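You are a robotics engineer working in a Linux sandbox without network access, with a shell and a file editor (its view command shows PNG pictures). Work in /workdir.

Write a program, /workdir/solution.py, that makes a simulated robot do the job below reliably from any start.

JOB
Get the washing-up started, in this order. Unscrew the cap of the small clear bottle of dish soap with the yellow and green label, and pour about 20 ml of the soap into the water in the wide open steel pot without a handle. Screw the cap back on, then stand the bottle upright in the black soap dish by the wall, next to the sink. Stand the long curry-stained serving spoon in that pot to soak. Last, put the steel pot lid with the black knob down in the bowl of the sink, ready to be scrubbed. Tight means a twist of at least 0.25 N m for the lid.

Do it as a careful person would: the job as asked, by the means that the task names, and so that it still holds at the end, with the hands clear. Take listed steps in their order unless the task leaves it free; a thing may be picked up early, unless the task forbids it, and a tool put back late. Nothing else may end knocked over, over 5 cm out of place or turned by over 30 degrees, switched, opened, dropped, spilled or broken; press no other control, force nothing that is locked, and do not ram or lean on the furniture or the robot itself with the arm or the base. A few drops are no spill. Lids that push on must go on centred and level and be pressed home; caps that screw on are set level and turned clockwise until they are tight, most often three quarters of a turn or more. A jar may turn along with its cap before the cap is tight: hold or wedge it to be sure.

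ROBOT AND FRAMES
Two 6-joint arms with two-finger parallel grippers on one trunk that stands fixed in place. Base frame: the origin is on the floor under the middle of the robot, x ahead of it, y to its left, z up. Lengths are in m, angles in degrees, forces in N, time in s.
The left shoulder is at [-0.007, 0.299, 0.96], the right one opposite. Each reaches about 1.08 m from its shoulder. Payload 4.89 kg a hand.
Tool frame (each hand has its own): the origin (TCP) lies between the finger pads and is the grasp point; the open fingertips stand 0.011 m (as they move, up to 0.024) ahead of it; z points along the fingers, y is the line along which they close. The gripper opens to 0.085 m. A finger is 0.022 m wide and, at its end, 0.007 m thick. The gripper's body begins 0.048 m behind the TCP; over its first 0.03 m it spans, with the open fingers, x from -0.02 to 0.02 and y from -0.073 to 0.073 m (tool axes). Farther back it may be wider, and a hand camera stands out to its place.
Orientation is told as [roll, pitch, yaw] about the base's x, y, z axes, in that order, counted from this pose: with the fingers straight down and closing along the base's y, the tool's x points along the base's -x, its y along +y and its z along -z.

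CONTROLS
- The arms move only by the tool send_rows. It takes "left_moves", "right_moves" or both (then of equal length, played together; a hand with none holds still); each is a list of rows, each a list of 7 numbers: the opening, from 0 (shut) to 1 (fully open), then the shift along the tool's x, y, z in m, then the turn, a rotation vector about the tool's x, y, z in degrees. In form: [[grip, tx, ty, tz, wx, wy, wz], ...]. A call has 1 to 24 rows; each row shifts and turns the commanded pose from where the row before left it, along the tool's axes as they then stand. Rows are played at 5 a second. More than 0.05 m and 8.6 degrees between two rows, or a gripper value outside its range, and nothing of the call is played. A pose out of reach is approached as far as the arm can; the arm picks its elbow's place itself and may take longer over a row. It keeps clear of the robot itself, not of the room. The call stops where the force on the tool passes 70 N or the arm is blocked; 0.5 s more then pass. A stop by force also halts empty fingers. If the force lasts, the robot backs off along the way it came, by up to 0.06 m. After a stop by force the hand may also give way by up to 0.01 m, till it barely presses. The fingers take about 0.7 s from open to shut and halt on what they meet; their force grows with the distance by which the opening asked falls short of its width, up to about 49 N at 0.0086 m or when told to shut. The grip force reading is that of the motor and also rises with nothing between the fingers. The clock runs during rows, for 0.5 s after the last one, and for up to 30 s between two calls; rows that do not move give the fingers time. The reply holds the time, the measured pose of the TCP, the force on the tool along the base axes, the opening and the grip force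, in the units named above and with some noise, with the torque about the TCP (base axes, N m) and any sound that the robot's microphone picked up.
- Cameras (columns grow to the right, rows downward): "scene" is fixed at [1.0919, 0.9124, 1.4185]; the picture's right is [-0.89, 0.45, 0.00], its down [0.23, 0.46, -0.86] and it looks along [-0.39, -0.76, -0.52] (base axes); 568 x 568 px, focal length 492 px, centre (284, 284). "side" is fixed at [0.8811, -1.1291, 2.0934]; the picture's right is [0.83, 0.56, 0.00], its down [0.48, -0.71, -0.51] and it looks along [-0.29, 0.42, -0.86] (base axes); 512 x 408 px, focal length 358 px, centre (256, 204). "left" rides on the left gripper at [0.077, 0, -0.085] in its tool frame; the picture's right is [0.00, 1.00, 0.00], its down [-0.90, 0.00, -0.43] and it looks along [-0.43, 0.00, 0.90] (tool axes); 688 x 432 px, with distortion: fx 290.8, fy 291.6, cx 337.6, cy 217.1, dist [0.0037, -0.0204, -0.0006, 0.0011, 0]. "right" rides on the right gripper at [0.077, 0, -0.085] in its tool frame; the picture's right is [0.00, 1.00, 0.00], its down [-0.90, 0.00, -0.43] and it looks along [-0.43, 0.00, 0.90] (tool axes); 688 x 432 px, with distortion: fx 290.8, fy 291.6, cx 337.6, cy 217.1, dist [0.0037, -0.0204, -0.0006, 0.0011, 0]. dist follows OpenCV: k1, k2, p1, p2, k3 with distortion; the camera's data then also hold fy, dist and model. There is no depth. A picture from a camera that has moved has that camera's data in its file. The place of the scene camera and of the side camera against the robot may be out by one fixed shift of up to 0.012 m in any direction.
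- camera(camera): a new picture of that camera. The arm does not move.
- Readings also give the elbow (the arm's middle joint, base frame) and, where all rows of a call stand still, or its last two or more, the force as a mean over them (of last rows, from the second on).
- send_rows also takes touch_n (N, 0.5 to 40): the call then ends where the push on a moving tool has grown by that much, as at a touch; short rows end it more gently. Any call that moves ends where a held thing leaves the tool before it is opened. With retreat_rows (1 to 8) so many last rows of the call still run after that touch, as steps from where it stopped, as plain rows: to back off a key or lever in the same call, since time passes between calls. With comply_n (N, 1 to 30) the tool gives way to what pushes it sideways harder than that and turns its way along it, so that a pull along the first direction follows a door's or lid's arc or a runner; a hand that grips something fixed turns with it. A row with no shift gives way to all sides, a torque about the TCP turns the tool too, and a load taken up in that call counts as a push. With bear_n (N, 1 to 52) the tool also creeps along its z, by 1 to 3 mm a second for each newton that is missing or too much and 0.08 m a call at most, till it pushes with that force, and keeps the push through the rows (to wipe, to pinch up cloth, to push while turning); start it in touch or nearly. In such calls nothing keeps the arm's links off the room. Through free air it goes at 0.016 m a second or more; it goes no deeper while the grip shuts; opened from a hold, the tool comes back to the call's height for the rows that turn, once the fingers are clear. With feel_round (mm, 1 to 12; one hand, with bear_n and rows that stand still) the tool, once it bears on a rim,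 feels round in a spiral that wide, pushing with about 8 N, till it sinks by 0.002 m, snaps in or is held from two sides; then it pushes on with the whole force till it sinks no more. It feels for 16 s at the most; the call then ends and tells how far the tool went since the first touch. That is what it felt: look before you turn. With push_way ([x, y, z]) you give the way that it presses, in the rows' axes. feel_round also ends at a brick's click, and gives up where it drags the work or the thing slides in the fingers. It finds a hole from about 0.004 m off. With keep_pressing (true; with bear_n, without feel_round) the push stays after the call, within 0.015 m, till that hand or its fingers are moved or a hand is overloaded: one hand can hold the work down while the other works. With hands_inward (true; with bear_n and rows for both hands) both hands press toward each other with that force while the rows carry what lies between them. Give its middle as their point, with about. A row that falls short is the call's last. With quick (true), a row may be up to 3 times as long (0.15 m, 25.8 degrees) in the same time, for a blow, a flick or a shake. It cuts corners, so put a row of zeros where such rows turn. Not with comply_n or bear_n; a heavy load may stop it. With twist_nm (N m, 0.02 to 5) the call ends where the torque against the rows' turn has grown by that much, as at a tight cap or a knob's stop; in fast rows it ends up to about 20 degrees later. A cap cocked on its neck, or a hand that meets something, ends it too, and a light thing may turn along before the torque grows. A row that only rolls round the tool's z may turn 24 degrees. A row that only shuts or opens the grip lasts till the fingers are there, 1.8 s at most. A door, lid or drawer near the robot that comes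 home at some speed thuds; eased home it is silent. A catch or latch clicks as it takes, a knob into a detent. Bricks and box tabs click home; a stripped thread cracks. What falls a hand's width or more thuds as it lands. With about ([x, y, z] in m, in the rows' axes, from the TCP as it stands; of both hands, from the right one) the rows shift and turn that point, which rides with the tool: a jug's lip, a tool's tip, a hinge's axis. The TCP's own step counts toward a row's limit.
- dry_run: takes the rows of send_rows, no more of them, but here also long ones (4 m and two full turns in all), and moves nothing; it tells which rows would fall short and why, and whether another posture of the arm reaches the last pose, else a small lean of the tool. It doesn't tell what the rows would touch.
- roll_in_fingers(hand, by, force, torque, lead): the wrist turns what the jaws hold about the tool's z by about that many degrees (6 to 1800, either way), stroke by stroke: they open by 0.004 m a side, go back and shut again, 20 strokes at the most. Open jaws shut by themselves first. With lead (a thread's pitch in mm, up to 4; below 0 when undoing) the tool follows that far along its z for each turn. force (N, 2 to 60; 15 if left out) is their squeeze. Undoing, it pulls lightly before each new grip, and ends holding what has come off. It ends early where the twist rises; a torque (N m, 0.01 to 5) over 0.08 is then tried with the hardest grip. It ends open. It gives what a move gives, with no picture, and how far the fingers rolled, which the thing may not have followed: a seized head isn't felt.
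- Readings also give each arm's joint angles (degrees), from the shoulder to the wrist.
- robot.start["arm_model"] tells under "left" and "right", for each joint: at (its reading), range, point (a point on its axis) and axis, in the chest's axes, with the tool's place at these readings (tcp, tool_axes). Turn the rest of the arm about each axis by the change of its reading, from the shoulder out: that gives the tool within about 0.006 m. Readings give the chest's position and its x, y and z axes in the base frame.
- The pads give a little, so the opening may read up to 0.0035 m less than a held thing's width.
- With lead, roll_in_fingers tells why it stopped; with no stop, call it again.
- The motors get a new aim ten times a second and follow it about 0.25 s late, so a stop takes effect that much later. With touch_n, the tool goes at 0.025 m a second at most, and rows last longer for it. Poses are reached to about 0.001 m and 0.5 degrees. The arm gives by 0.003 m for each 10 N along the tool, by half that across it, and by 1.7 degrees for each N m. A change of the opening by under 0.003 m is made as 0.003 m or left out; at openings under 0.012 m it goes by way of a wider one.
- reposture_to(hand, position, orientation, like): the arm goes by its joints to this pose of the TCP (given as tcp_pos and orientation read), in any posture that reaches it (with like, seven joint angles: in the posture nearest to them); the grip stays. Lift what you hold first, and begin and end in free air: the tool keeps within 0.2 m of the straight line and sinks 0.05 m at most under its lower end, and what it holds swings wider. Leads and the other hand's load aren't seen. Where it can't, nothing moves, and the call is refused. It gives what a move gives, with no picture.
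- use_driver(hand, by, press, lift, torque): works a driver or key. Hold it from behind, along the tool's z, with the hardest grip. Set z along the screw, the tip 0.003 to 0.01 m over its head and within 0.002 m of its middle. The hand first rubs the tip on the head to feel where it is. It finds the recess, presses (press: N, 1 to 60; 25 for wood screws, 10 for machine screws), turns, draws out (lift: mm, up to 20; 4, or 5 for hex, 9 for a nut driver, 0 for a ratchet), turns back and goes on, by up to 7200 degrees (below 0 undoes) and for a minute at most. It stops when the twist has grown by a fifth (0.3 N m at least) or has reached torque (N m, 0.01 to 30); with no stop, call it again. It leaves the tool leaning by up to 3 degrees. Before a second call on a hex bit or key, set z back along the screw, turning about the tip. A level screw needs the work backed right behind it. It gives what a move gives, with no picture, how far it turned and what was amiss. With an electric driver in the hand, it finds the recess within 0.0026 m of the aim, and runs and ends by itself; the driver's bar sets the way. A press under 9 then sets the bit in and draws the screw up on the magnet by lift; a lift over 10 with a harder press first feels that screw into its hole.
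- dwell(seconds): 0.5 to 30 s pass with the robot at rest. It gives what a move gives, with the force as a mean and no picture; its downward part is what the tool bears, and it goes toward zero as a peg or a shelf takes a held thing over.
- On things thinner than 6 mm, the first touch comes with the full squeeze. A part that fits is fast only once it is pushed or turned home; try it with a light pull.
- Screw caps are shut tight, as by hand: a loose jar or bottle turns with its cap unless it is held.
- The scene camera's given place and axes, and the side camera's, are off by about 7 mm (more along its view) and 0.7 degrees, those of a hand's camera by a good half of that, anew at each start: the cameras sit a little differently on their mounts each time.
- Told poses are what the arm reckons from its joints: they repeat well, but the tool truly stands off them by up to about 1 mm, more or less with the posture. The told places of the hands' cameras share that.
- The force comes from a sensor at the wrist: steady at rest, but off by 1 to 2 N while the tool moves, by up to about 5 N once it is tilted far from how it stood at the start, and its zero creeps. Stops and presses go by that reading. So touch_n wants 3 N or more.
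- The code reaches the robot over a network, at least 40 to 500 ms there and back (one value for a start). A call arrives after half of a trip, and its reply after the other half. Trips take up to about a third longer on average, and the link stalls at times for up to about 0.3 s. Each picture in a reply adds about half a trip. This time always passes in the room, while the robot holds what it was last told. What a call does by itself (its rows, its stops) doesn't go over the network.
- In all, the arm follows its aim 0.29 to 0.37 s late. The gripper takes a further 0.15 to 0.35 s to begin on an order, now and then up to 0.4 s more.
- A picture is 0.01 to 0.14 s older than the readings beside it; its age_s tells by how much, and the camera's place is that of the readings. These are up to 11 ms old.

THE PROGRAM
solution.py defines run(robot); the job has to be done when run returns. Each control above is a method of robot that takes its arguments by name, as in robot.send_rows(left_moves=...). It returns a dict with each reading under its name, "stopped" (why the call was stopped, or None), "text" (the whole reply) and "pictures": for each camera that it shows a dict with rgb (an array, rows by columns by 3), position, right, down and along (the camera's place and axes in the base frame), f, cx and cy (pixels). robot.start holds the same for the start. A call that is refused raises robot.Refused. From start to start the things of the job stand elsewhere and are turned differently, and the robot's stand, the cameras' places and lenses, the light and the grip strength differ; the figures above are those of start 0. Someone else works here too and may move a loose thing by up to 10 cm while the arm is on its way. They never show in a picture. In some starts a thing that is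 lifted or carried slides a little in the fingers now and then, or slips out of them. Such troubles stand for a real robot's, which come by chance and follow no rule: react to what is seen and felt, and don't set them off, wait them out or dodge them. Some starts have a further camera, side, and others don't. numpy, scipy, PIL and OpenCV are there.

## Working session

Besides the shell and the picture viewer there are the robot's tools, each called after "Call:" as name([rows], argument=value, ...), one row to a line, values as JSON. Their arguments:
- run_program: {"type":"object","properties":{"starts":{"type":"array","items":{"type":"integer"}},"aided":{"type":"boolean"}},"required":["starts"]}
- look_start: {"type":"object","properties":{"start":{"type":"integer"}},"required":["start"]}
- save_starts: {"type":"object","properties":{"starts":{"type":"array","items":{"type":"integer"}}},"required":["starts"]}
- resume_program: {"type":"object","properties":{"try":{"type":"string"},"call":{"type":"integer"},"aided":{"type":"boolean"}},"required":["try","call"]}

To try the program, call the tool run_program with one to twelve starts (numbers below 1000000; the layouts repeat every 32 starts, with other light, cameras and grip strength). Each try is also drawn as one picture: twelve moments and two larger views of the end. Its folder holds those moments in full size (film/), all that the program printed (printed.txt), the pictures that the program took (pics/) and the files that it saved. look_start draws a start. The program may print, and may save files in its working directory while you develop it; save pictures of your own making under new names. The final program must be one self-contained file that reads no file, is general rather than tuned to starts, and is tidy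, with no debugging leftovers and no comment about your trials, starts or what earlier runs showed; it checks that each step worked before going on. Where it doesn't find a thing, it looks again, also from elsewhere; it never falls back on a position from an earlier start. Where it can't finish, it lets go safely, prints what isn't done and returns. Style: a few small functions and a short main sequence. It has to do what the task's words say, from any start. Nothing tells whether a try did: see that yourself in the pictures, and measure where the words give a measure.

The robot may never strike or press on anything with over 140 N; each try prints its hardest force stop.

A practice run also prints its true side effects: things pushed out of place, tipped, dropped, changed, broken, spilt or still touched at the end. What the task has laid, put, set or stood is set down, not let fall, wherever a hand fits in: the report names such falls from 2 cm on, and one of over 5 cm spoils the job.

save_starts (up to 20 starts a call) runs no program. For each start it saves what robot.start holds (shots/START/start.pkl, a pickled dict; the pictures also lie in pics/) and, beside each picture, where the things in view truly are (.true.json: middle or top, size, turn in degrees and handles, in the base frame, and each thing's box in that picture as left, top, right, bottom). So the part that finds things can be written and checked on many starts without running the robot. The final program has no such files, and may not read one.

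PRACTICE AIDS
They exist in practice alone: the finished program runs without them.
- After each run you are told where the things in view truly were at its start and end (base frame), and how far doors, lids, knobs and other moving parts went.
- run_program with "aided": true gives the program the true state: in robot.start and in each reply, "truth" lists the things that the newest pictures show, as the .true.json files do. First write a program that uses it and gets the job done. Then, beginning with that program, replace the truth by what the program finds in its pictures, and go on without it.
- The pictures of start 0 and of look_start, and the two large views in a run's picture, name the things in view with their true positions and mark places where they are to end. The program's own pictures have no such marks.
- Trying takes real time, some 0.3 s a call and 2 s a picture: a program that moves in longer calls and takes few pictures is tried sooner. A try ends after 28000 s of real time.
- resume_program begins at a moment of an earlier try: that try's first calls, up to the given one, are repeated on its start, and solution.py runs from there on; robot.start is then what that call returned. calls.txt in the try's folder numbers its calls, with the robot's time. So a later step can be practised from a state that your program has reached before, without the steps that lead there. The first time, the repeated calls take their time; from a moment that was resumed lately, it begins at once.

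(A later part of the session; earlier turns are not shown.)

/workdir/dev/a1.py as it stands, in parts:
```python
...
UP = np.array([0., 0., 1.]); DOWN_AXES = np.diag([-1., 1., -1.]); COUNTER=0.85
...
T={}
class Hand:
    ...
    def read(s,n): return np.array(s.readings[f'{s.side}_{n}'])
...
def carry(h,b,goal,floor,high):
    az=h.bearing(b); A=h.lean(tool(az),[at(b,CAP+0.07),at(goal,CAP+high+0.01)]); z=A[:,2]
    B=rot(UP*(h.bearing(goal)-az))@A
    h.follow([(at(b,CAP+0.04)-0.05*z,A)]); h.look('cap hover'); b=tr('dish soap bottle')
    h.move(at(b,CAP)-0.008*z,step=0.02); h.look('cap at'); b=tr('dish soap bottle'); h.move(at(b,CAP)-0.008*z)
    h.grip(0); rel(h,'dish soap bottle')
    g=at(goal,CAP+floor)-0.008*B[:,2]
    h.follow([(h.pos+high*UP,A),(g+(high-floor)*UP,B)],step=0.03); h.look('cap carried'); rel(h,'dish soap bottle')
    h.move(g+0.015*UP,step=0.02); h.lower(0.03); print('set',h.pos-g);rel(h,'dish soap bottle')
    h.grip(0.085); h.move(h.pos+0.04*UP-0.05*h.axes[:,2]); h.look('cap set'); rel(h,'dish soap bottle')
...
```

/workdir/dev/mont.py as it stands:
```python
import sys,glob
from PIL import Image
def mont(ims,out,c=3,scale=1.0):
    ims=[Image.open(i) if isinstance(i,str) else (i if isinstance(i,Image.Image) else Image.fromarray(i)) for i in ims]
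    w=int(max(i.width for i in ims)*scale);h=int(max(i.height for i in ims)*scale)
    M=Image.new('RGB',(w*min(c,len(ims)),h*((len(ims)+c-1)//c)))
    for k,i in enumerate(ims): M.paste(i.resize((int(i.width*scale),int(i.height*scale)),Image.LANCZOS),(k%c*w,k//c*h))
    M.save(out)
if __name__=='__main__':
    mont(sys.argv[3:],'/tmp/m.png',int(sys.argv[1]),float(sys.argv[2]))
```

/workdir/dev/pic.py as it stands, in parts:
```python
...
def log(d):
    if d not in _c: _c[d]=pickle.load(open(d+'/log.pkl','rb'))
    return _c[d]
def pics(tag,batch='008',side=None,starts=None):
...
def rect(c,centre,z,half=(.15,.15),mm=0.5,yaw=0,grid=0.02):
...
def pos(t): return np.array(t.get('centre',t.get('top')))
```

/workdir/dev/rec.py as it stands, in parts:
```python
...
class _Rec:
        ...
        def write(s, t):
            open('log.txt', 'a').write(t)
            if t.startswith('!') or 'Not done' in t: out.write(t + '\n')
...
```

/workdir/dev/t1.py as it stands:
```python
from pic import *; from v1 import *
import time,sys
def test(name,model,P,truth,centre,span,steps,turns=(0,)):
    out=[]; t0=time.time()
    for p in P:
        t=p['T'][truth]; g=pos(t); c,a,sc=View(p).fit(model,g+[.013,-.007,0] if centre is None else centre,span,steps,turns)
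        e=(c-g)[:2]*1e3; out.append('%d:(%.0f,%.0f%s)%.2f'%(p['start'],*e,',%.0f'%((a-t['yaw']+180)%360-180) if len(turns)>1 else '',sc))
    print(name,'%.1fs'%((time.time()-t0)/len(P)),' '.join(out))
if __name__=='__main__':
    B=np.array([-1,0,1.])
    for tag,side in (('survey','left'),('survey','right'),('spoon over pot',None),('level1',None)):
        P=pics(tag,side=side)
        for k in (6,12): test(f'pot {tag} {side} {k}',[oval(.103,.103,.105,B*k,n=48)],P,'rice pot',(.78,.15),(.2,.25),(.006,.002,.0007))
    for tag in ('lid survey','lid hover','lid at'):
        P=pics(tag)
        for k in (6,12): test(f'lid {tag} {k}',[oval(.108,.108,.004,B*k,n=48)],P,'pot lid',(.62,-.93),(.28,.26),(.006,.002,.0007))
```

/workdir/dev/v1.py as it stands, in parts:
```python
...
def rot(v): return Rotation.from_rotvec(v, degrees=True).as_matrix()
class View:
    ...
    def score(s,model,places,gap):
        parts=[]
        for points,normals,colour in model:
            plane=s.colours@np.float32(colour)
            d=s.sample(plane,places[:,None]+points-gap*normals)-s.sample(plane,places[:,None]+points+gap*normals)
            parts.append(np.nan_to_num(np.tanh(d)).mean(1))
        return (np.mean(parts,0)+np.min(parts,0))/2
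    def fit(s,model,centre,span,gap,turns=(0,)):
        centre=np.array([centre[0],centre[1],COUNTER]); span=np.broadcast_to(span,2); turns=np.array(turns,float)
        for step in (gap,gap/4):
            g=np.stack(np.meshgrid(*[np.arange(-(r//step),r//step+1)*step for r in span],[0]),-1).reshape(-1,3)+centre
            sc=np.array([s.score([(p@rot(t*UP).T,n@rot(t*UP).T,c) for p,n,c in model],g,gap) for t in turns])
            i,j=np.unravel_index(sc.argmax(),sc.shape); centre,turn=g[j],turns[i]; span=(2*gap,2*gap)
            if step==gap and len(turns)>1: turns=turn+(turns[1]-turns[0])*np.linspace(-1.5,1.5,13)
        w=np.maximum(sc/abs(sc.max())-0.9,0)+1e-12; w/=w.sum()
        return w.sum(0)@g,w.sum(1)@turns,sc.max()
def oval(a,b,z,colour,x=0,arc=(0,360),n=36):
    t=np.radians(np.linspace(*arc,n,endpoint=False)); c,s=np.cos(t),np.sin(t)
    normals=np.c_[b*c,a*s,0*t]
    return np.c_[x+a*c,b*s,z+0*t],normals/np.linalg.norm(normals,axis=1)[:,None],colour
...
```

View /tmp/m.png

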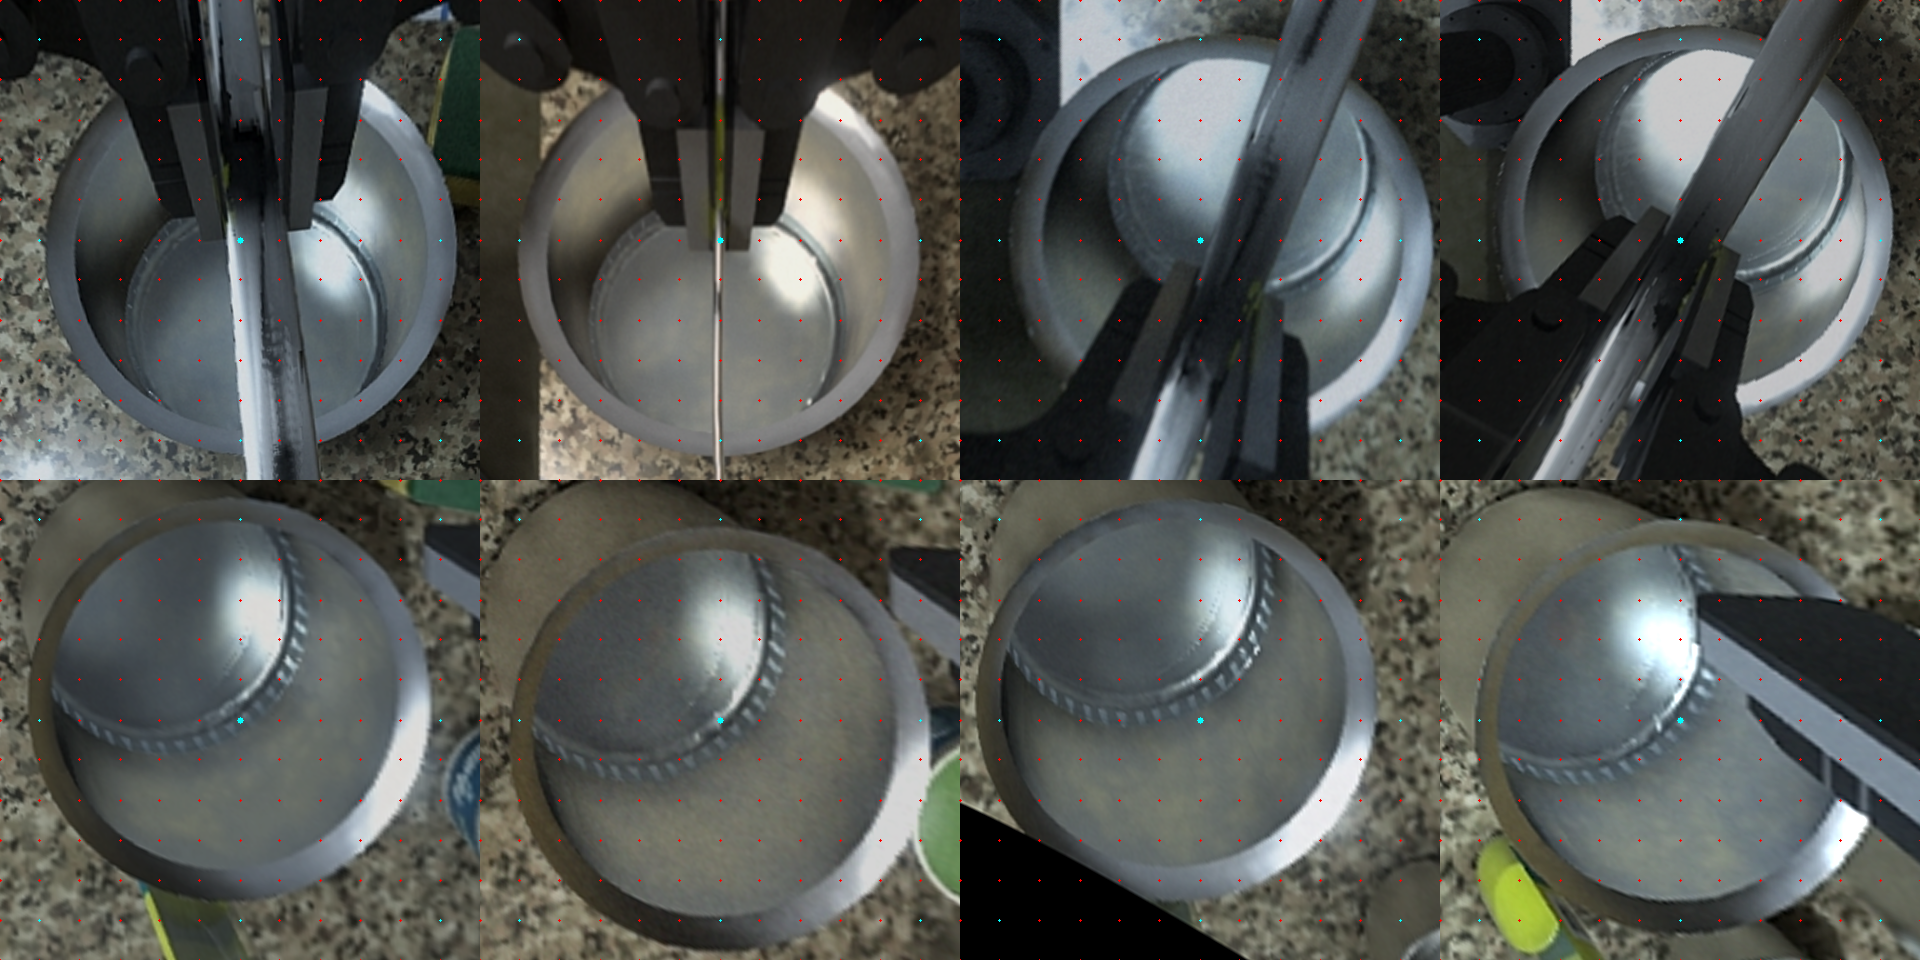

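```bash
cd /workdir/dev; cat > t3.py <<'E'
from t1 import *
B=np.array([-1,0,1.]); Y=np.array([0,1,-1.]); D=-np.ones(3)/3
def cap(k,kb,kk): return [oval(.0145,.0145,.163,B*k+[0,0,kb],n=24)]+([ (np.outer(np.repeat(np.linspace(.015,.09,4),6),UP)+ .02*np.tile(oval(1,1,0,0,n=6)[0],(4,1)), 5*np.tile(oval(1,1,0,0,n=6)[1],(4,1)),Y*kk)] if kk else [])
for tag,side in (('survey','right'),('cap hover',None),('cap at',None),('W hover',None),('W at',None)):
    P=[p for p in pics(tag,side=side)]
    if tag.startswith('cap'): P=[p for p in P if p['n']<30]
    for a in ((6,0,0),(4,2,0),(4,2,8)):
        test(f'{tag} {a}',cap(*a),P,'dish soap bottle',(.79,-.08) if tag=='survey' else None,(.22,.28) if tag=='survey' else .12,.003)
E
python3 t3.py
```

```text
survey (6, 0, 0) 0.1s 0:(276,-70)0.84 3:(4,-1)0.78 5:(49,-252)0.80 6:(314,-104)0.84 9:(2,-5)0.73 12:(167,-28)0.75 14:(2,1)0.73 17:(79,115)0.75 19:(-0,-4)0.78 23:(2,5)0.74 26:(49,48)0.78 30:(202,5)0.84
survey (4, 2, 0) 0.1s 0:(1,3)0.91 3:(3,-1)0.80 5:(49,-252)0.81 6:(-3,1)0.94 9:(108,-222)0.84 12:(148,80)0.76 14:(75,-192)0.84 17:(1,-4)0.81 19:(0,-1)0.92 23:(158,-131)0.86 26:(-2,5)0.82 30:(85,-74)0.84
survey (4, 2, 8) 0.2s 0:(1,2)0.92 3:(-16,5)0.69 5:(-9,10)0.51 6:(-5,-1)0.84 9:(-12,-9)0.79 12:(-17,1)0.74 14:(0,1)0.59 17:(-13,-0)0.73 19:(0,-6)0.69 23:(-5,5)0.83 26:(-21,-3)0.74 30:(-12,3)0.79
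cap hover (6, 0, 0) 0.0s 0:(113,55)0.78 3:(4,-5)0.77 5:(-31,48)0.88 6:(1,1)0.76 9:(1,-3)0.78 12:(-0,-2)0.77 14:(1,1)0.78 17:(1,-4)0.76 19:(-6,-0)0.79 23:(-0,4)0.78 26:(-1,3)0.77 30:(4,3)0.74
cap hover (4, 2, 0) 0.0s 0:(0,3)0.88 3:(4,-4)0.86 5:(32,-103)0.76 6:(0,1)0.89 9:(1,-3)0.85 12:(-1,-2)0.87 14:(0,1)0.86 17:(-1,-4)0.84 19:(119,-109)0.91 23:(-1,4)0.87 26:(-2,3)0.85 30:(3,2)0.82
cap hover (4, 2, 8) 0.1s 0:(-0,3)0.90 3:(2,-4)0.84 5:(-24,5)0.61 6:(-1,-1)0.86 9:(-3,-4)0.85 12:(-3,-2)0.89 14:(-1,0)0.85 17:(-6,-5)0.83 19:(-6,-0)0.91 23:(-4,4)0.87 26:(-2,3)0.85 30:(-1,2)0.81
cap at (6, 0, 0) 0.0s 0:(2,4)0.75 3:(-1,-5)0.79 5:(9,-61)0.55 6:(3,2)0.74 9:(-13,-7)0.69 12:(-2,-2)0.78 14:(1,2)0.77 17:(-3,-4)0.80 19:(-6,0)0.81 23:(-2,4)0.81 26:(96,-6)0.86 30:(2,3)0.76
cap at (4, 2, 0) 0.0s 0:(0,4)0.88 3:(-1,-5)0.84 5:(-66,17)0.57 6:(2,2)0.87 9:(-1,-3)0.82 12:(-3,-2)0.87 14:(-1,1)0.85 17:(-4,-4)0.85 19:(-6,0)0.89 23:(-3,4)0.88 26:(96,-6)0.90 30:(1,3)0.80
cap at (4, 2, 8) 0.1s 0:(1,3)0.89 3:(-4,-5)0.77 5:(-18,6)0.61 6:(-12,-5)0.75 9:(-12,-6)0.79 12:(-4,-2)0.82 14:(-1,1)0.73 17:(-4,-5)0.82 19:(-6,0)0.91 23:(-4,3)0.84 26:(-22,-4)0.78 30:(-12,-0)0.79
W hover (6, 0, 0) 0.0s 0:(3,2)0.76 3:(2,-4)0.79 5:(-8,3)0.81 6:(1,-0)0.78 9:(0,-4)0.77 12:(-0,-2)0.79 14:(1,1)0.78 17:(-7,-4)0.72 19:(-5,2)0.79 23:(0,5)0.78 26:(2,2)0.71 30:(6,1)0.74
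W hover (4, 2, 0) 0.0s 0:(2,3)0.87 3:(4,-4)0.88 5:(-7,3)0.88 6:(-0,-0)0.87 9:(71,38)0.90 12:(-0,-2)0.87 14:(73,42)0.90 17:(98,40)0.94 19:(67,41)0.91 23:(71,44)0.90 26:(-0,3)0.80 30:(101,70)0.90
W hover (4, 2, 8) 0.1s 0:(1,3)0.90 3:(1,-3)0.88 5:(-8,3)0.91 6:(-3,-0)0.80 9:(-4,-4)0.86 12:(-3,-2)0.89 14:(-2,2)0.88 17:(-7,-4)0.83 19:(-6,2)0.91 23:(-2,5)0.89 26:(-3,3)0.81 30:(-0,1)0.81
W at (6, 0, 0) 0.0s 0:(3,3)0.77 3:(-1,-3)0.82 5:(-7,3)0.81 6:(3,-1)0.77 9:(-0,-3)0.82 12:(-2,-2)0.81 14:(1,1)0.81 17:(-3,-3)0.81 19:(-6,3)0.83 23:(-1,4)0.81 26:(1,3)0.76 30:(4,2)0.78
W at (4, 2, 0) 0.0s 0:(2,3)0.86 3:(-0,-3)0.89 5:(-6,4)0.87 6:(2,-0)0.84 9:(-1,-3)0.86 12:(-2,-2)0.87 14:(-0,2)0.86 17:(-4,-3)0.86 19:(-6,3)0.88 23:(-2,4)0.86 26:(-0,3)0.86 30:(3,2)0.84
W at (4, 2, 8) 0.1s 0:(1,3)0.88 3:(-2,-3)0.79 5:(-7,3)0.83 6:(-14,0)0.76 9:(-3,-4)0.83 12:(-3,-2)0.87 14:(-1,3)0.84 17:(-5,-5)0.77 19:(-6,3)0.89 23:(-3,3)0.85 26:(0,3)0.82 30:(-12,1)0.79
```

```bash
cd /workdir/dev; python3 - <<'E'
s=open('v1.py').read()
s=s.replace("for points,normals,colour in model:","for points,normals,colour,*gain in model:").replace("parts.append(np.nan_to_num(np.tanh(d)).mean(1))","parts.append(np.minimum(1,np.nan_to_num(np.tanh(d)).mean(1)*(gain[0] if gain else 1)))")
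s=s.replace("[(p@rot(t*UP).T,n@rot(t*UP).T,c) for p,n,c in model]","[(p@rot(t*UP).T,n@rot(t*UP).T,*c) for p,n,*c in model]")
open('v1.py','w').write(s)
E
cat > t3.py <<'E'
from t1 import *
B=np.array([-1,0,1.]); Y=np.array([-2,3,-1.]); D=-np.ones(3)/3
def cap(k,kb,kk,g):
    p,n,_=oval(.025,.025,0,0,n=21); p[:,2]=np.resize([.02,.04,.06,.08],21)
    return [oval(.0145,.0145,.163,B*k+[0,0,kb],n=24),(p,n*.022/.003,Y*kk,g)]
for tag,side in (('survey','right'),('cap hover',None),('cap at',None),('W hover',None),('W at',None),('cap set',None)):
    P=[p for p in pics(tag,side=side)]
    if tag.startswith('cap'): P=[p for p in P if p['n']<30]
    for a in ((4,2,3,1.5),(4,2,3,2.0)):
        test(f'{tag} {a}',cap(*a),P,'dish soap bottle',(.79,-.08) if tag=='survey' else None,(.22,.28) if tag=='survey' else .12,.003)
print('false peaks')
for tag,side in (('survey2','left'),('spoon end','left'),('neck','right')):
    test(tag,cap(4,2,3,1.5),pics(tag),'dish soap bottle',(.79,.1),(.25,.4),.003)
E
python3 t3.py
```

```text
survey (4, 2, 3, 1.5) 0.2s 0:(1,3)0.93 3:(3,-1)0.85 5:(-37,-21)0.79 6:(-3,1)0.96 9:(1,-5)0.87 12:(1,-2)0.77 14:(0,1)0.87 17:(1,-4)0.86 19:(1,-1)0.93 23:(-0,5)0.89 26:(-2,5)0.87 30:(4,2)0.85
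survey (4, 2, 3, 2.0) 0.2s 0:(1,3)0.93 3:(3,-1)0.85 5:(-37,-21)0.79 6:(-3,1)0.96 9:(1,-5)0.87 12:(1,-2)0.77 14:(0,1)0.87 17:(1,-4)0.86 19:(1,-1)0.94 23:(-0,5)0.89 26:(-2,5)0.87 30:(4,2)0.85
cap hover (4, 2, 3, 1.5) 0.1s 0:(0,3)0.91 3:(4,-4)0.90 5:(-24,6)0.75 6:(0,1)0.91 9:(1,-3)0.89 12:(-1,-2)0.90 14:(1,1)0.90 17:(-1,-4)0.88 19:(-5,1)0.92 23:(-1,4)0.90 26:(-2,3)0.89 30:(3,2)0.86
cap hover (4, 2, 3, 2.0) 0.1s 0:(0,3)0.91 3:(4,-4)0.90 5:(-25,6)0.80 6:(0,1)0.91 9:(1,-3)0.89 12:(-1,-2)0.90 14:(1,1)0.90 17:(-1,-4)0.88 19:(-5,1)0.92 23:(-1,4)0.90 26:(-2,3)0.89 30:(3,2)0.86
cap at (4, 2, 3, 1.5) 0.1s 0:(1,3)0.91 3:(-2,-5)0.88 5:(-17,6)0.67 6:(2,2)0.90 9:(-1,-3)0.87 12:(-2,-2)0.91 14:(-0,1)0.88 17:(-4,-4)0.89 19:(-6,0)0.91 23:(-3,4)0.91 26:(-22,-4)0.82 30:(2,3)0.85
cap at (4, 2, 3, 2.0) 0.1s 0:(1,3)0.91 3:(-2,-5)0.88 5:(-18,6)0.67 6:(2,2)0.90 9:(-1,-3)0.87 12:(-2,-2)0.91 14:(-0,1)0.88 17:(-4,-4)0.89 19:(-6,0)0.91 23:(-3,4)0.91 26:(-22,-4)0.82 30:(2,3)0.85
W hover (4, 2, 3, 1.5) 0.1s 0:(2,3)0.91 3:(3,-4)0.91 5:(-6,3)0.91 6:(-0,-0)0.90 9:(-0,-3)0.89 12:(-0,-2)0.90 14:(1,1)0.90 17:(-1,-4)0.84 19:(-5,2)0.91 23:(0,5)0.90 26:(-0,3)0.85 30:(4,1)0.85
W hover (4, 2, 3, 2.0) 0.1s 0:(2,3)0.91 3:(3,-4)0.91 5:(-6,3)0.91 6:(-0,-0)0.90 9:(-0,-3)0.89 12:(-0,-2)0.90 14:(1,1)0.90 17:(-1,-4)0.84 19:(-5,2)0.91 23:(0,5)0.90 26:(-0,3)0.85 30:(4,1)0.85
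W at (4, 2, 3, 1.5) 0.1s 0:(2,3)0.90 3:(-1,-3)0.92 5:(-7,4)0.90 6:(2,-0)0.88 9:(-1,-3)0.89 12:(-2,-2)0.91 14:(0,2)0.90 17:(-4,-3)0.90 19:(-6,3)0.91 23:(-2,4)0.90 26:(0,3)0.89 30:(3,2)0.88
W at (4, 2, 3, 2.0) 0.1s 0:(2,3)0.90 3:(-1,-3)0.92 5:(-7,4)0.90 6:(2,-0)0.88 9:(-1,-3)0.89 12:(-2,-2)0.91 14:(0,2)0.90 17:(-4,-3)0.90 19:(-6,3)0.91 23:(-2,4)0.90 26:(0,3)0.89 30:(3,2)0.88
cap set (4, 2, 3, 1.5) 0.1s 0:(2,3)0.91 3:(4,-4)0.89 5:(3,1)0.88 6:(-0,-0)0.91 9:(-0,-4)0.89 12:(-0,-2)0.90 14:(1,1)0.89 17:(-3,-4)0.87 19:(-4,2)0.93 23:(-0,5)0.91 26:(-1,3)0.89 30:(3,2)0.85
cap set (4, 2, 3, 2.0) 0.1s 0:(2,3)0.91 3:(4,-4)0.89 5:(2,1)0.89 6:(-0,-0)0.91 9:(-0,-4)0.89 12:(-0,-2)0.90 14:(1,1)0.89 17:(-3,-4)0.87 19:(-4,2)0.93 23:(-0,5)0.91 26:(-1,3)0.89 30:(3,2)0.85
false peaks
survey2 0.3s 0:(511,1341)0.57 3:(442,1597)0.69 5:(450,1580)0.68 6:(478,1302)0.53 9:(473,1334)0.66 12:(473,1364)0.63 14:(469,1343)0.64 17:(452,1623)0.59 19:(515,1310)0.53 23:(456,1326)0.49 26:(452,1577)0.70 30:(449,1591)0.69
spoon end 0.3s 0:(476,1306)0.61 3:(431,1575)0.66 5:(444,1558)0.64 9:(449,1599)0.62 12:(458,1580)0.54 14:(464,1333)0.69 17:(442,1605)0.68 19:(495,1285)0.65 23:(442,1593)0.64 26:(444,1552)0.65 30:(443,1568)0.62
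neck 0.3s 0:(-11,2)0.75 3:(18,-6)0.77 5:(-15,4)0.73 6:(-13,1)0.81 9:(16,-3)0.68 12:(16,-1)0.75 14:(16,3)0.65 17:(11,-4)0.77 19:(10,3)0.75 23:(-12,3)0.80 26:(19,5)0.66 30:(19,4)0.70
```

```bash
cd /workdir/dev; cat > v1.py <<'E'
import cv2, numpy as np
from scipy.ndimage import map_coordinates
UP=np.array([0,0,1.]); COUNTER=.85
class View:
    def __init__(s,p):
        lens=np.array([[p['f'],0,p['cx']],[0,p['fy'],p['cy']],[0,0,1.]])
        rgb=cv2.undistort(np.float32(p['rgb'])+8,lens,np.array(p['dist'],float))
        s.colours=np.log(cv2.GaussianBlur(np.where(rgb<8,np.nan,rgb),(0,0),0.8))
        s.eye=np.array(p['position']); s.matrix=lens@np.array([p['right'],p['down'],p['along']])
    def sample(s,plane,poses,points):
        x,y,z,turn=poses.T[...,None]; flat=x+1j*y+np.exp(1j*np.radians(turn))*(points[:,0]+1j*points[:,1])
        u,v,w=np.moveaxis((np.stack([flat.real,flat.imag,z+points[:,2]],-1)-s.eye)@s.matrix.T,-1,0); w=np.maximum(w,1e-3)
        return map_coordinates(plane,[v/w,u/w],order=1,cval=np.nan)
    def score(s,model,poses):
        parts=[]
        for inner,outer,colour,*gain in model:
            plane=s.colours@np.float32(colour)
            parts.append(np.minimum(1,np.nan_to_num(np.tanh(s.sample(plane,poses,inner)-s.sample(plane,poses,outer))).mean(1)*(gain[0] if gain else 1)))
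        s.parts=parts
        return (np.mean(parts,0)+np.min(parts,0))/2
    def fit(s,model,pose,span,step,facing=False):
        pose,span,step=[np.array(a,float) for a in (pose,span,step)]
        for _ in range(2):
            axes=[c+np.arange(-(r//d),r//d+1)*d for c,r,d in zip(pose,span,step)]
            poses=np.stack(np.meshgrid(*axes),-1).reshape(-1,4)
            if facing: poses[:,3]=np.degrees(np.arctan2(poses[:,1]-s.eye[1],poses[:,0]-s.eye[0]))
            sc=np.concatenate([s.score(model,c) for c in np.array_split(poses,1+len(poses)//20000)])
            pose=poses[sc.argmax()]; span=np.minimum(span,2*step); step=step/4
        s.score(model,pose[None])
        return np.average(poses,0,np.maximum(sc-sc.max()+0.05,0)),sc.max()
def oval(a,b,z,gap,x=0,arc=(0,360),n=36):
    t=np.radians(arc[0]+(np.arange(n)+.5)*(arc[1]-arc[0])/n)
    return np.array([np.c_[x+(a+g)*np.cos(t),(b+g)*np.sin(t),z+0*t] for g in (-gap,gap)])
def flanks(a,b,gap,n=8):
    """both sides of a thing that is mirror-symmetric about y=0"""
    side=np.linspace(a,b,n)
    return np.array([np.vstack([side+[0,g,0],(side+[0,g,0])*[1,-1,1]]) for g in (-gap,gap)])
def border(corners,gap,n=8):
    corners=np.array(corners,float); out=[]
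    for a,b in zip(corners,corners[1:]):
        d=np.cross(b-a,UP); out.append([np.linspace(a,b,n,endpoint=False)+g*d/np.linalg.norm(d) for g in (-gap,gap)])
    return np.hstack(out)
E
cat > t1.py <<'E'
from pic import *; from v1 import *
import time,sys
B=np.array([-1,0,1.]); Y=np.array([-2,3,-1.]); D=-np.ones(3)/3
def test(name,model,P,truth,centre,span,step,turn=0,dturn=1,facing=False,parts=False,quiet=False):
    out=[]; t0=time.time(); span=np.broadcast_to(span,2); res=[]
    for p in P:
        t=p['T'][truth]; g=pos(t); v=View(p)
        c,sc=v.fit(model,[*(g[:2]+[.013,-.007] if centre is None else centre),COUNTER,t['yaw']+3 if 0<turn<180 else 0],[*span,0,turn],[step,step,1,dturn],facing)
        e=(c[:2]-g[:2])*1e3; res.append([*e,sc]); out.append('%d:(%.0f,%.0f%s)%.2f'%(p['start'],*e,',%.0f'%((c[3]-t['yaw']+180)%360-180) if turn else '',sc)+(str([round(float(x[0]),2) for x in v.parts]) if parts else ''))
    res=np.array(res); d=np.hypot(res[:,0],res[:,1])
    print(name,'%.1fs'%((time.time()-t0)/len(P)),'n=%d err max %.0f rms %.1f score %.2f..%.2f'%(len(P),d.max(),np.sqrt((d**2).mean()),res[:,2].min(),res[:,2].max()),'' if quiet else ' '.join(out))
E
cat > t3.py <<'E'
from t1 import *
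def cap(k,kb,kk,g):
    G=.0025
    return [(*np.hstack([oval(.0145,.0145,.163,G,arc=(-110,110),n=16),oval(.0145,.0145,.142,G,arc=(110,250),n=8),flanks([0,.0145,.144],[0,.0145,.156],G,3)]),B*k+[0,0,kb]),
      (*flanks([0,.027,.015],[0,.027,.085],.015,6),Y*kk,g)]
for tag,side in (('survey','right'),('cap hover',None),('cap at',None),('W hover|W at|cap set',None)):
    P=[p for p in pics(tag,side=side) if p['n']<30 and p['start']!=5]
    for a in ((4,2,3,1.2),(6,1,3,1.2),(8,0,3,1.2),(4,1,2,1.2)):
        test(f'{tag} {a}',cap(*a),P,'dish soap bottle',(.79,-.08) if tag=='survey' else None,(.22,.28) if tag=='survey' else .12,.003,facing=True,quiet=True)
print('false peaks')
for a in ((4,2,3,1.2),(6,1,3,1.2),(8,0,3,1.2),(4,1,2,1.2)):
    test('f',cap(*a),pics('survey2|spoon end'),'dish soap bottle',(.79,.1),(.25,.4),.003,facing=True,quiet=True)
test('5',cap(6,1,3,1.2),[p for p in pics('survey|cap hover|cap at|cap set',starts=[5]) if p['n']<30],'dish soap bottle',None,.12,.003,facing=True,parts=True)
E
python3 t3.py
```

```text
survey (4, 2, 3, 1.2) 0.2s n=11 err max 6 rms 3.7 score 0.69..1.00 
survey (6, 1, 3, 1.2) 0.2s n=11 err max 6 rms 3.6 score 0.69..0.99 
survey (8, 0, 3, 1.2) 0.2s n=11 err max 7 rms 3.6 score 0.69..0.99 
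survey (4, 1, 2, 1.2) 0.2s n=11 err max 7 rms 3.7 score 0.67..0.97 
cap hover (4, 2, 3, 1.2) 0.0s n=11 err max 5 rms 3.4 score 1.00..1.00 
cap hover (6, 1, 3, 1.2) 0.0s n=11 err max 5 rms 3.4 score 0.99..1.00 
cap hover (8, 0, 3, 1.2) 0.0s n=11 err max 5 rms 3.3 score 0.99..1.00 
cap hover (4, 1, 2, 1.2) 0.1s n=11 err max 5 rms 3.5 score 0.91..0.99 
cap at (4, 2, 3, 1.2) 0.0s n=11 err max 7 rms 4.2 score 0.90..1.00 
cap at (6, 1, 3, 1.2) 0.0s n=11 err max 7 rms 4.2 score 0.88..1.00 
cap at (8, 0, 3, 1.2) 0.0s n=11 err max 7 rms 4.1 score 0.81..1.00 
cap at (4, 1, 2, 1.2) 0.0s n=11 err max 7 rms 4.4 score 0.82..0.99 
W hover|W at|cap set (4, 2, 3, 1.2) 0.0s n=33 err max 6 rms 3.6 score 0.84..1.00 
W hover|W at|cap set (6, 1, 3, 1.2) 0.0s n=33 err max 6 rms 3.6 score 0.85..1.00 
W hover|W at|cap set (8, 0, 3, 1.2) 0.0s n=33 err max 6 rms 3.6 score 0.85..1.00 
W hover|W at|cap set (4, 1, 2, 1.2) 0.0s n=33 err max 7 rms 3.7 score 0.79..0.99 
false peaks
f 0.3s n=23 err max 1676 rms 1498.4 score 0.36..0.57 
f 0.2s n=23 err max 1667 rms 1512.0 score 0.34..0.52 
f 0.3s n=23 err max 1699 rms 1523.2 score 0.31..0.53 
f 0.3s n=23 err max 1675 rms 1518.9 score 0.30..0.46 
5 0.0s n=5 err max 18 rms 11.3 score 0.50..0.92 5:(-14,11)0.50[0.38, 0.88] 5:(-17,-3)0.72[0.62, 1.0] 5:(1,2)0.86[0.84, 0.9] 5:(3,2)0.80[0.73, 1.0] 5:(3,1)0.92[0.92, 0.93]
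```

```bash
cd /workdir/dev; cat > t4.py <<'E'
from t1 import *
def spoon(k,kb,ko,kl): return [(*oval(.04,.028,.016,.006,x=.095,n=16),-B*ko+kl*np.ones(3)/3),(*flanks([-.12,.008,.016],[.04,.006,.012],.006,10),B*k+kb*np.ones(3)/3)]
P=pics('survey',side='left')
for a in ((8,0,4,1),(12,0,4,1),(12,0,3,2)):
    test(f'{a}',spoon(*a),P,'serving spoon',(.76,.45),(.16,.25),.008,180,4,parts=a==(12,0,4,1),quiet=a!=(12,0,4,1))
P=pics('spoon hover')
for a in ((8,0,4,1),(12,0,4,1),(12,0,3,2)):
    test(f'{a}',spoon(*a),P,'serving spoon',None,.12,.008,40,4,parts=a==(12,0,4,1),quiet=a!=(12,0,4,1))
test('near',spoon(12,0,4,1),pics('spoon near'),'serving spoon',None,.12,.008,40,4,parts=True)
test('false',spoon(12,0,4,1),pics('spoon end'),'serving spoon',(.76,.55),(.16,.2),.008,180,4,quiet=True)
E
python3 t4.py
```

```text
(8, 0, 4, 1) 1.1s n=12 err max 249 rms 72.2 score 0.45..0.92 
(12, 0, 4, 1) 1.1s n=12 err max 249 rms 72.2 score 0.47..0.93 0:(-3,-3,-1)0.93[0.91, 0.99] 3:(-4,-2,-0)0.82[0.87, 0.8] 5:(-2,1,-3)0.91[0.91, 0.93] 6:(-7,2,-3)0.89[0.89, 0.92] 9:(-2,3,-1)0.89[0.85, 0.98] 12:(3,-1,1)0.88[0.84, 1.0] 14:(-4,3,1)0.82[0.81, 0.83] 17:(-1,14,2)0.82[0.79, 0.91] 19:(-2,-4,-2)0.88[0.85, 0.98] 23:(213,130,82)0.47[0.39, 0.7] 26:(-2,-8,-4)0.73[0.74, 0.73] 30:(-2,-7,-3)0.73[0.75, 0.73]
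(12, 0, 3, 2) 1.0s n=12 err max 290 rms 83.9 score 0.54..0.97 
(8, 0, 4, 1) 0.1s n=12 err max 11 rms 6.5 score 0.64..0.93 
(12, 0, 4, 1) 0.1s n=12 err max 11 rms 6.5 score 0.68..0.94 0:(4,-4,-1)0.92[0.89, 0.99] 3:(4,0,-1)0.88[0.92, 0.86] 5:(-7,3,-1)0.94[0.92, 0.99] 6:(-2,-2,0)0.90[0.87, 0.99] 9:(-2,-3,-0)0.91[0.88, 0.99] 12:(2,1,0)0.91[0.88, 0.99] 14:(5,3,-0)0.68[0.78, 0.64] 17:(10,-3,-0)0.84[0.79, 0.99] 19:(5,3,-1)0.88[0.85, 0.98] 23:(10,4,-0)0.81[0.91, 0.77] 26:(4,2,0)0.84[0.79, 0.99] 30:(-4,7,-1)0.81[0.84, 0.8]
(12, 0, 3, 2) 0.1s n=12 err max 11 rms 6.6 score 0.68..0.97 
near 0.1s n=12 err max 13 rms 8.7 score 0.46..0.82 0:(3,-5,-0)0.77[0.69, 0.99] 3:(10,2,-1)0.76[0.74, 0.79] 5:(-3,-1,-0)0.78[0.71, 0.99] 6:(-1,-4,0)0.78[0.71, 0.98] 9:(-4,-12,-0)0.75[0.71, 0.89] 12:(-8,-3,0)0.82[0.8, 0.89] 14:(7,4,-0)0.65[0.67, 0.65] 17:(10,-5,0)0.67[0.56, 0.99] 19:(2,1,-0)0.72[0.64, 0.99] 23:(13,4,-0)0.69[0.69, 0.69] 26:(4,-9,3)0.46[0.29, 0.98] 30:(1,6,-1)0.74[0.7, 0.88]
false 0.8s n=11 err max 476 rms 355.6 score 0.35..0.49 
```

```bash
cd /workdir/dev; cat > t5.py <<'E'
from t1 import *
c=[(.153,-.057),(.135,.0),(.142,.033),(.06,.085),(-.025,.106),(-.085,.086),(-.13,.03),(-.15,-.055),(-.1,-.078),(.03,-.082),(.153,-.057)]
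DISH=[(*border([(x,y,.05) for x,y in c],.01,4),D*1.5)]
test('dish',DISH,pics('dish'),'black soap dish',(.56,-1.24),(.2,.2),.008)
test('dish false',DISH,pics('lid hover|survey'),'black soap dish',None,(2,2),.02,quiet=True)
r=np.array([(.228,-.202,0),(.228,.202,0),(-.228,.202,0),(-.228,-.202,0),(.228,-.202,0)])
test('sink blue',[(*border(r*.96,.022,10),B*12)],pics('sink'),'sink',(.16,-1.07),(.15,.2),.008)
i,o=border(r,.014,10); m=(i+o)/2
test('sink line',[(np.vstack([m,m]),np.vstack([i,o]),D*2)],pics('sink'),'sink',(.16,-1.07),(.15,.2),.004)
P=pics('neck|cap off',starts=[0,3,5,23,26,30]); mont([rect(p,pos(p['T']['dish soap bottle']),1.01,(.025,.025),.16,0,.005) for p in P],'/tmp/m.png',6,1)
E
python3 t5.py
```

```text
dish 0.0s n=12 err max 9 rms 5.1 score 0.86..0.91 0:(3,-5)0.88 3:(-8,-5)0.91 5:(-2,4)0.88 6:(-2,0)0.86 9:(-4,2)0.89 12:(1,2)0.89 14:(1,3)0.89 17:(-4,0)0.88 19:(-0,9)0.88 23:(5,2)0.87 26:(2,-1)0.86 30:(2,-3)0.86
dish false 0.2s n=35 err max 2104 rms 1506.1 score 0.21..0.45 
sink blue 0.0s n=11 err max 30 rms 18.9 score 0.85..0.93 0:(-4,-7)0.92 3:(-8,11)0.88 5:(3,22)0.89 9:(-25,10)0.88 12:(-20,22)0.86 14:(-16,8)0.87 17:(-2,4)0.89 19:(-19,13)0.88 23:(-10,7)0.91 26:(4,23)0.93 30:(5,-3)0.85
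sink line 0.1s n=11 err max 10 rms 6.8 score 0.77..0.89 0:(-1,1)0.77 3:(-9,1)0.77 5:(-1,7)0.89 9:(-9,6)0.83 12:(-2,4)0.83 14:(-3,6)0.77 17:(-7,5)0.84 19:(-4,8)0.77 23:(1,4)0.83 26:(2,4)0.84 30:(-1,1)0.83
```

View /tmp/m.png

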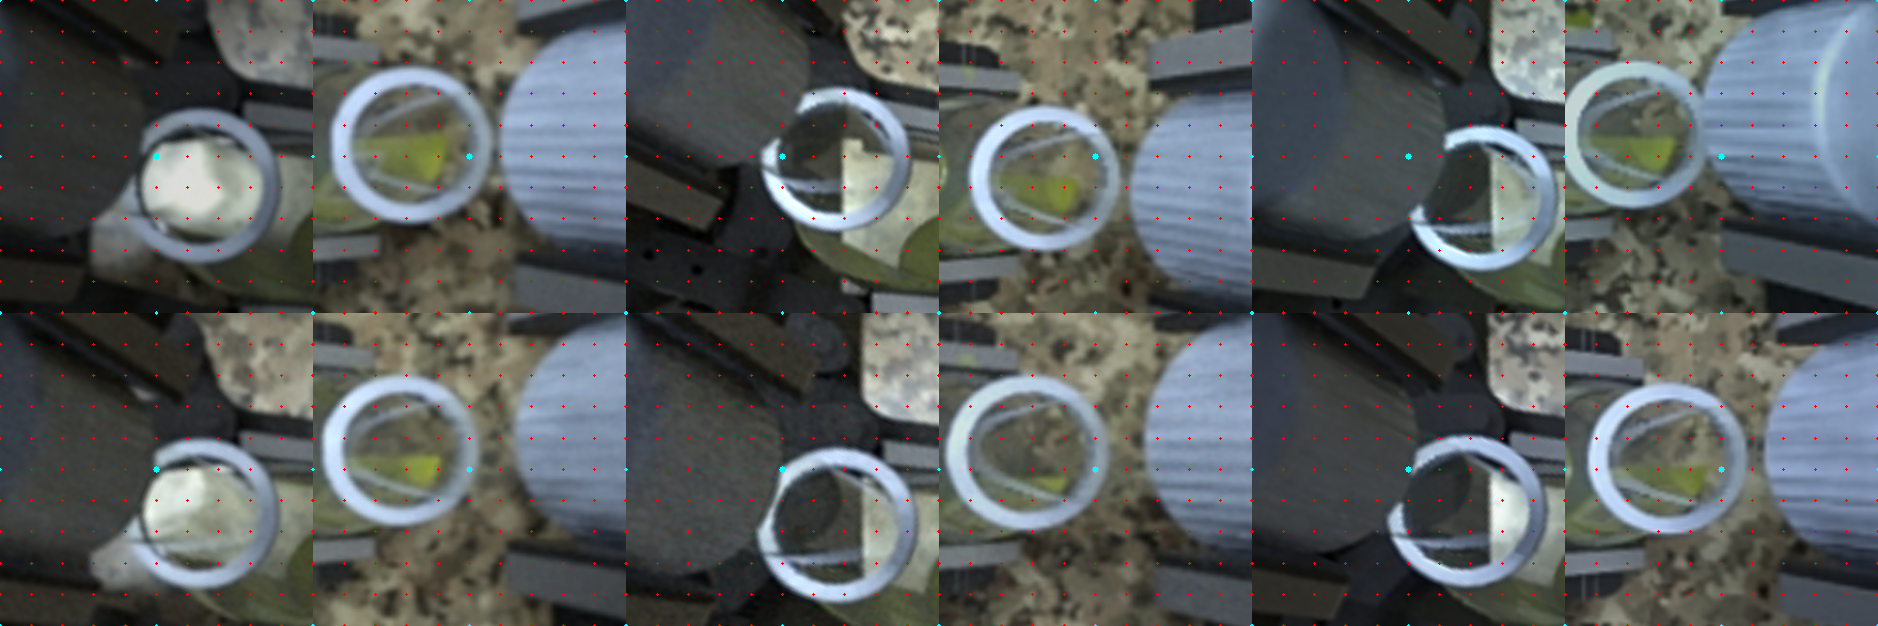

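```bash
cd /workdir/dev; cat > slide.py <<'E'
import sys
from pic import *
from scipy.spatial.transform import Rotation as Ro
for d in sorted(glob.glob(f'/workdir/runs/{sys.argv[1]}_start*')):
    rd={}; last={}; out=[]
    for i,e in enumerate(log(d)):
        rd.update(e); cur={}
        for t in e.get('truth',[]):
            if t['name'] not in('dish soap bottle','lid','serving spoon','pot lid') or 'centre' not in t: continue
            for s in('left','right'):
                if s+'_tcp_pos' not in rd or rd[s+'_gripper_force']<8: continue
                A=Ro.from_euler('xyz',rd[s+'_orientation'],degrees=True).as_matrix()@np.diag([-1,1,-1.]); r=A.T@(np.array(t['centre'])-rd[s+'_tcp_pos'])
                if np.linalg.norm(r)<.1:
                    k=(s,t['name']); cur[k]=r
                    if k in last and np.linalg.norm(r-last[k])>.0028 and e['call']!='roll_in_fingers': out.append(f"{i+1} {s[0]} {t['name']} {np.round((r-last[k])*1e3,0)} tilt {t.get('tilt')}")
        if 'truth' in e: last=cur
    print(d.split('/')[-1],out)
E
python3 slide.py 008
python3 -c "
from pic import *
P=pics('yaw0',starts=[0,3,5,6,9,12,14,17,19,23,26,30])+pics('capped'); print([p['T']['dish soap bottle']['yaw'] for p in P]); mont([p['rgb'][30:330,260:420] for p in P],'/tmp/m.png',12,1)"
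```

```text
008_start0 ['64 l lid [22. -0. 13.] tilt 0']
008_start12 ['64 l lid [21.  0. 12.] tilt 0']
008_start14 ['64 l lid [23.  0. 13.] tilt 0']
008_start17 ['64 l lid [22. -0. 13.] tilt 0']
008_start19 ['11 r dish soap bottle [ 1. -1.  5.] tilt 0', '11 r lid [-0. -0.  6.] tilt 0', '64 l lid [22. -0. 12.] tilt 0', '104 l serving spoon [1. 0. 3.] tilt 5', '110 l serving spoon [-0.  0. -5.] tilt 36']
008_start23 ['60 r lid [ 0.  1. -3.] tilt 1', '64 l lid [24. -0. 14.] tilt 0', '110 l serving spoon [ 2. -4. -7.] tilt 93']
008_start26 ['64 l lid [24.  1. 14.] tilt 0', '104 l serving spoon [ 2. -0. 19.] tilt 29', '108 l serving spoon [ -2.  -4. -11.] tilt 95']
008_start3 ['64 l lid [ 8. -0.  6.] tilt 1', '104 l serving spoon [-0.  3. -5.] tilt 90']
008_start30 ['64 l lid [22.  1. 12.] tilt 0']
008_start5 ['65 l lid [21. -0. 13.] tilt 0']
008_start6 ['64 l lid [23. -0. 12.] tilt 0']
008_start9 ['64 l lid [10. -0.  5.] tilt 1', '106 l serving spoon [1. 1. 4.] tilt 5', '110 l serving spoon [-0. -0. -6.] tilt 35', '127 r pot lid [ 0. -0.  3.] tilt 0']
[-2.0, -117.0, -54.0, -95.0, -41.0, -23.0, -166.0, -64.0, 171.0, -36.0, 84.0, -37.0, 8.0, -2.0, -9.0, 9.0, -11.0, -12.0, -6.0, -1.0, 6.0, -9.0, -12.0, -4.0]
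```

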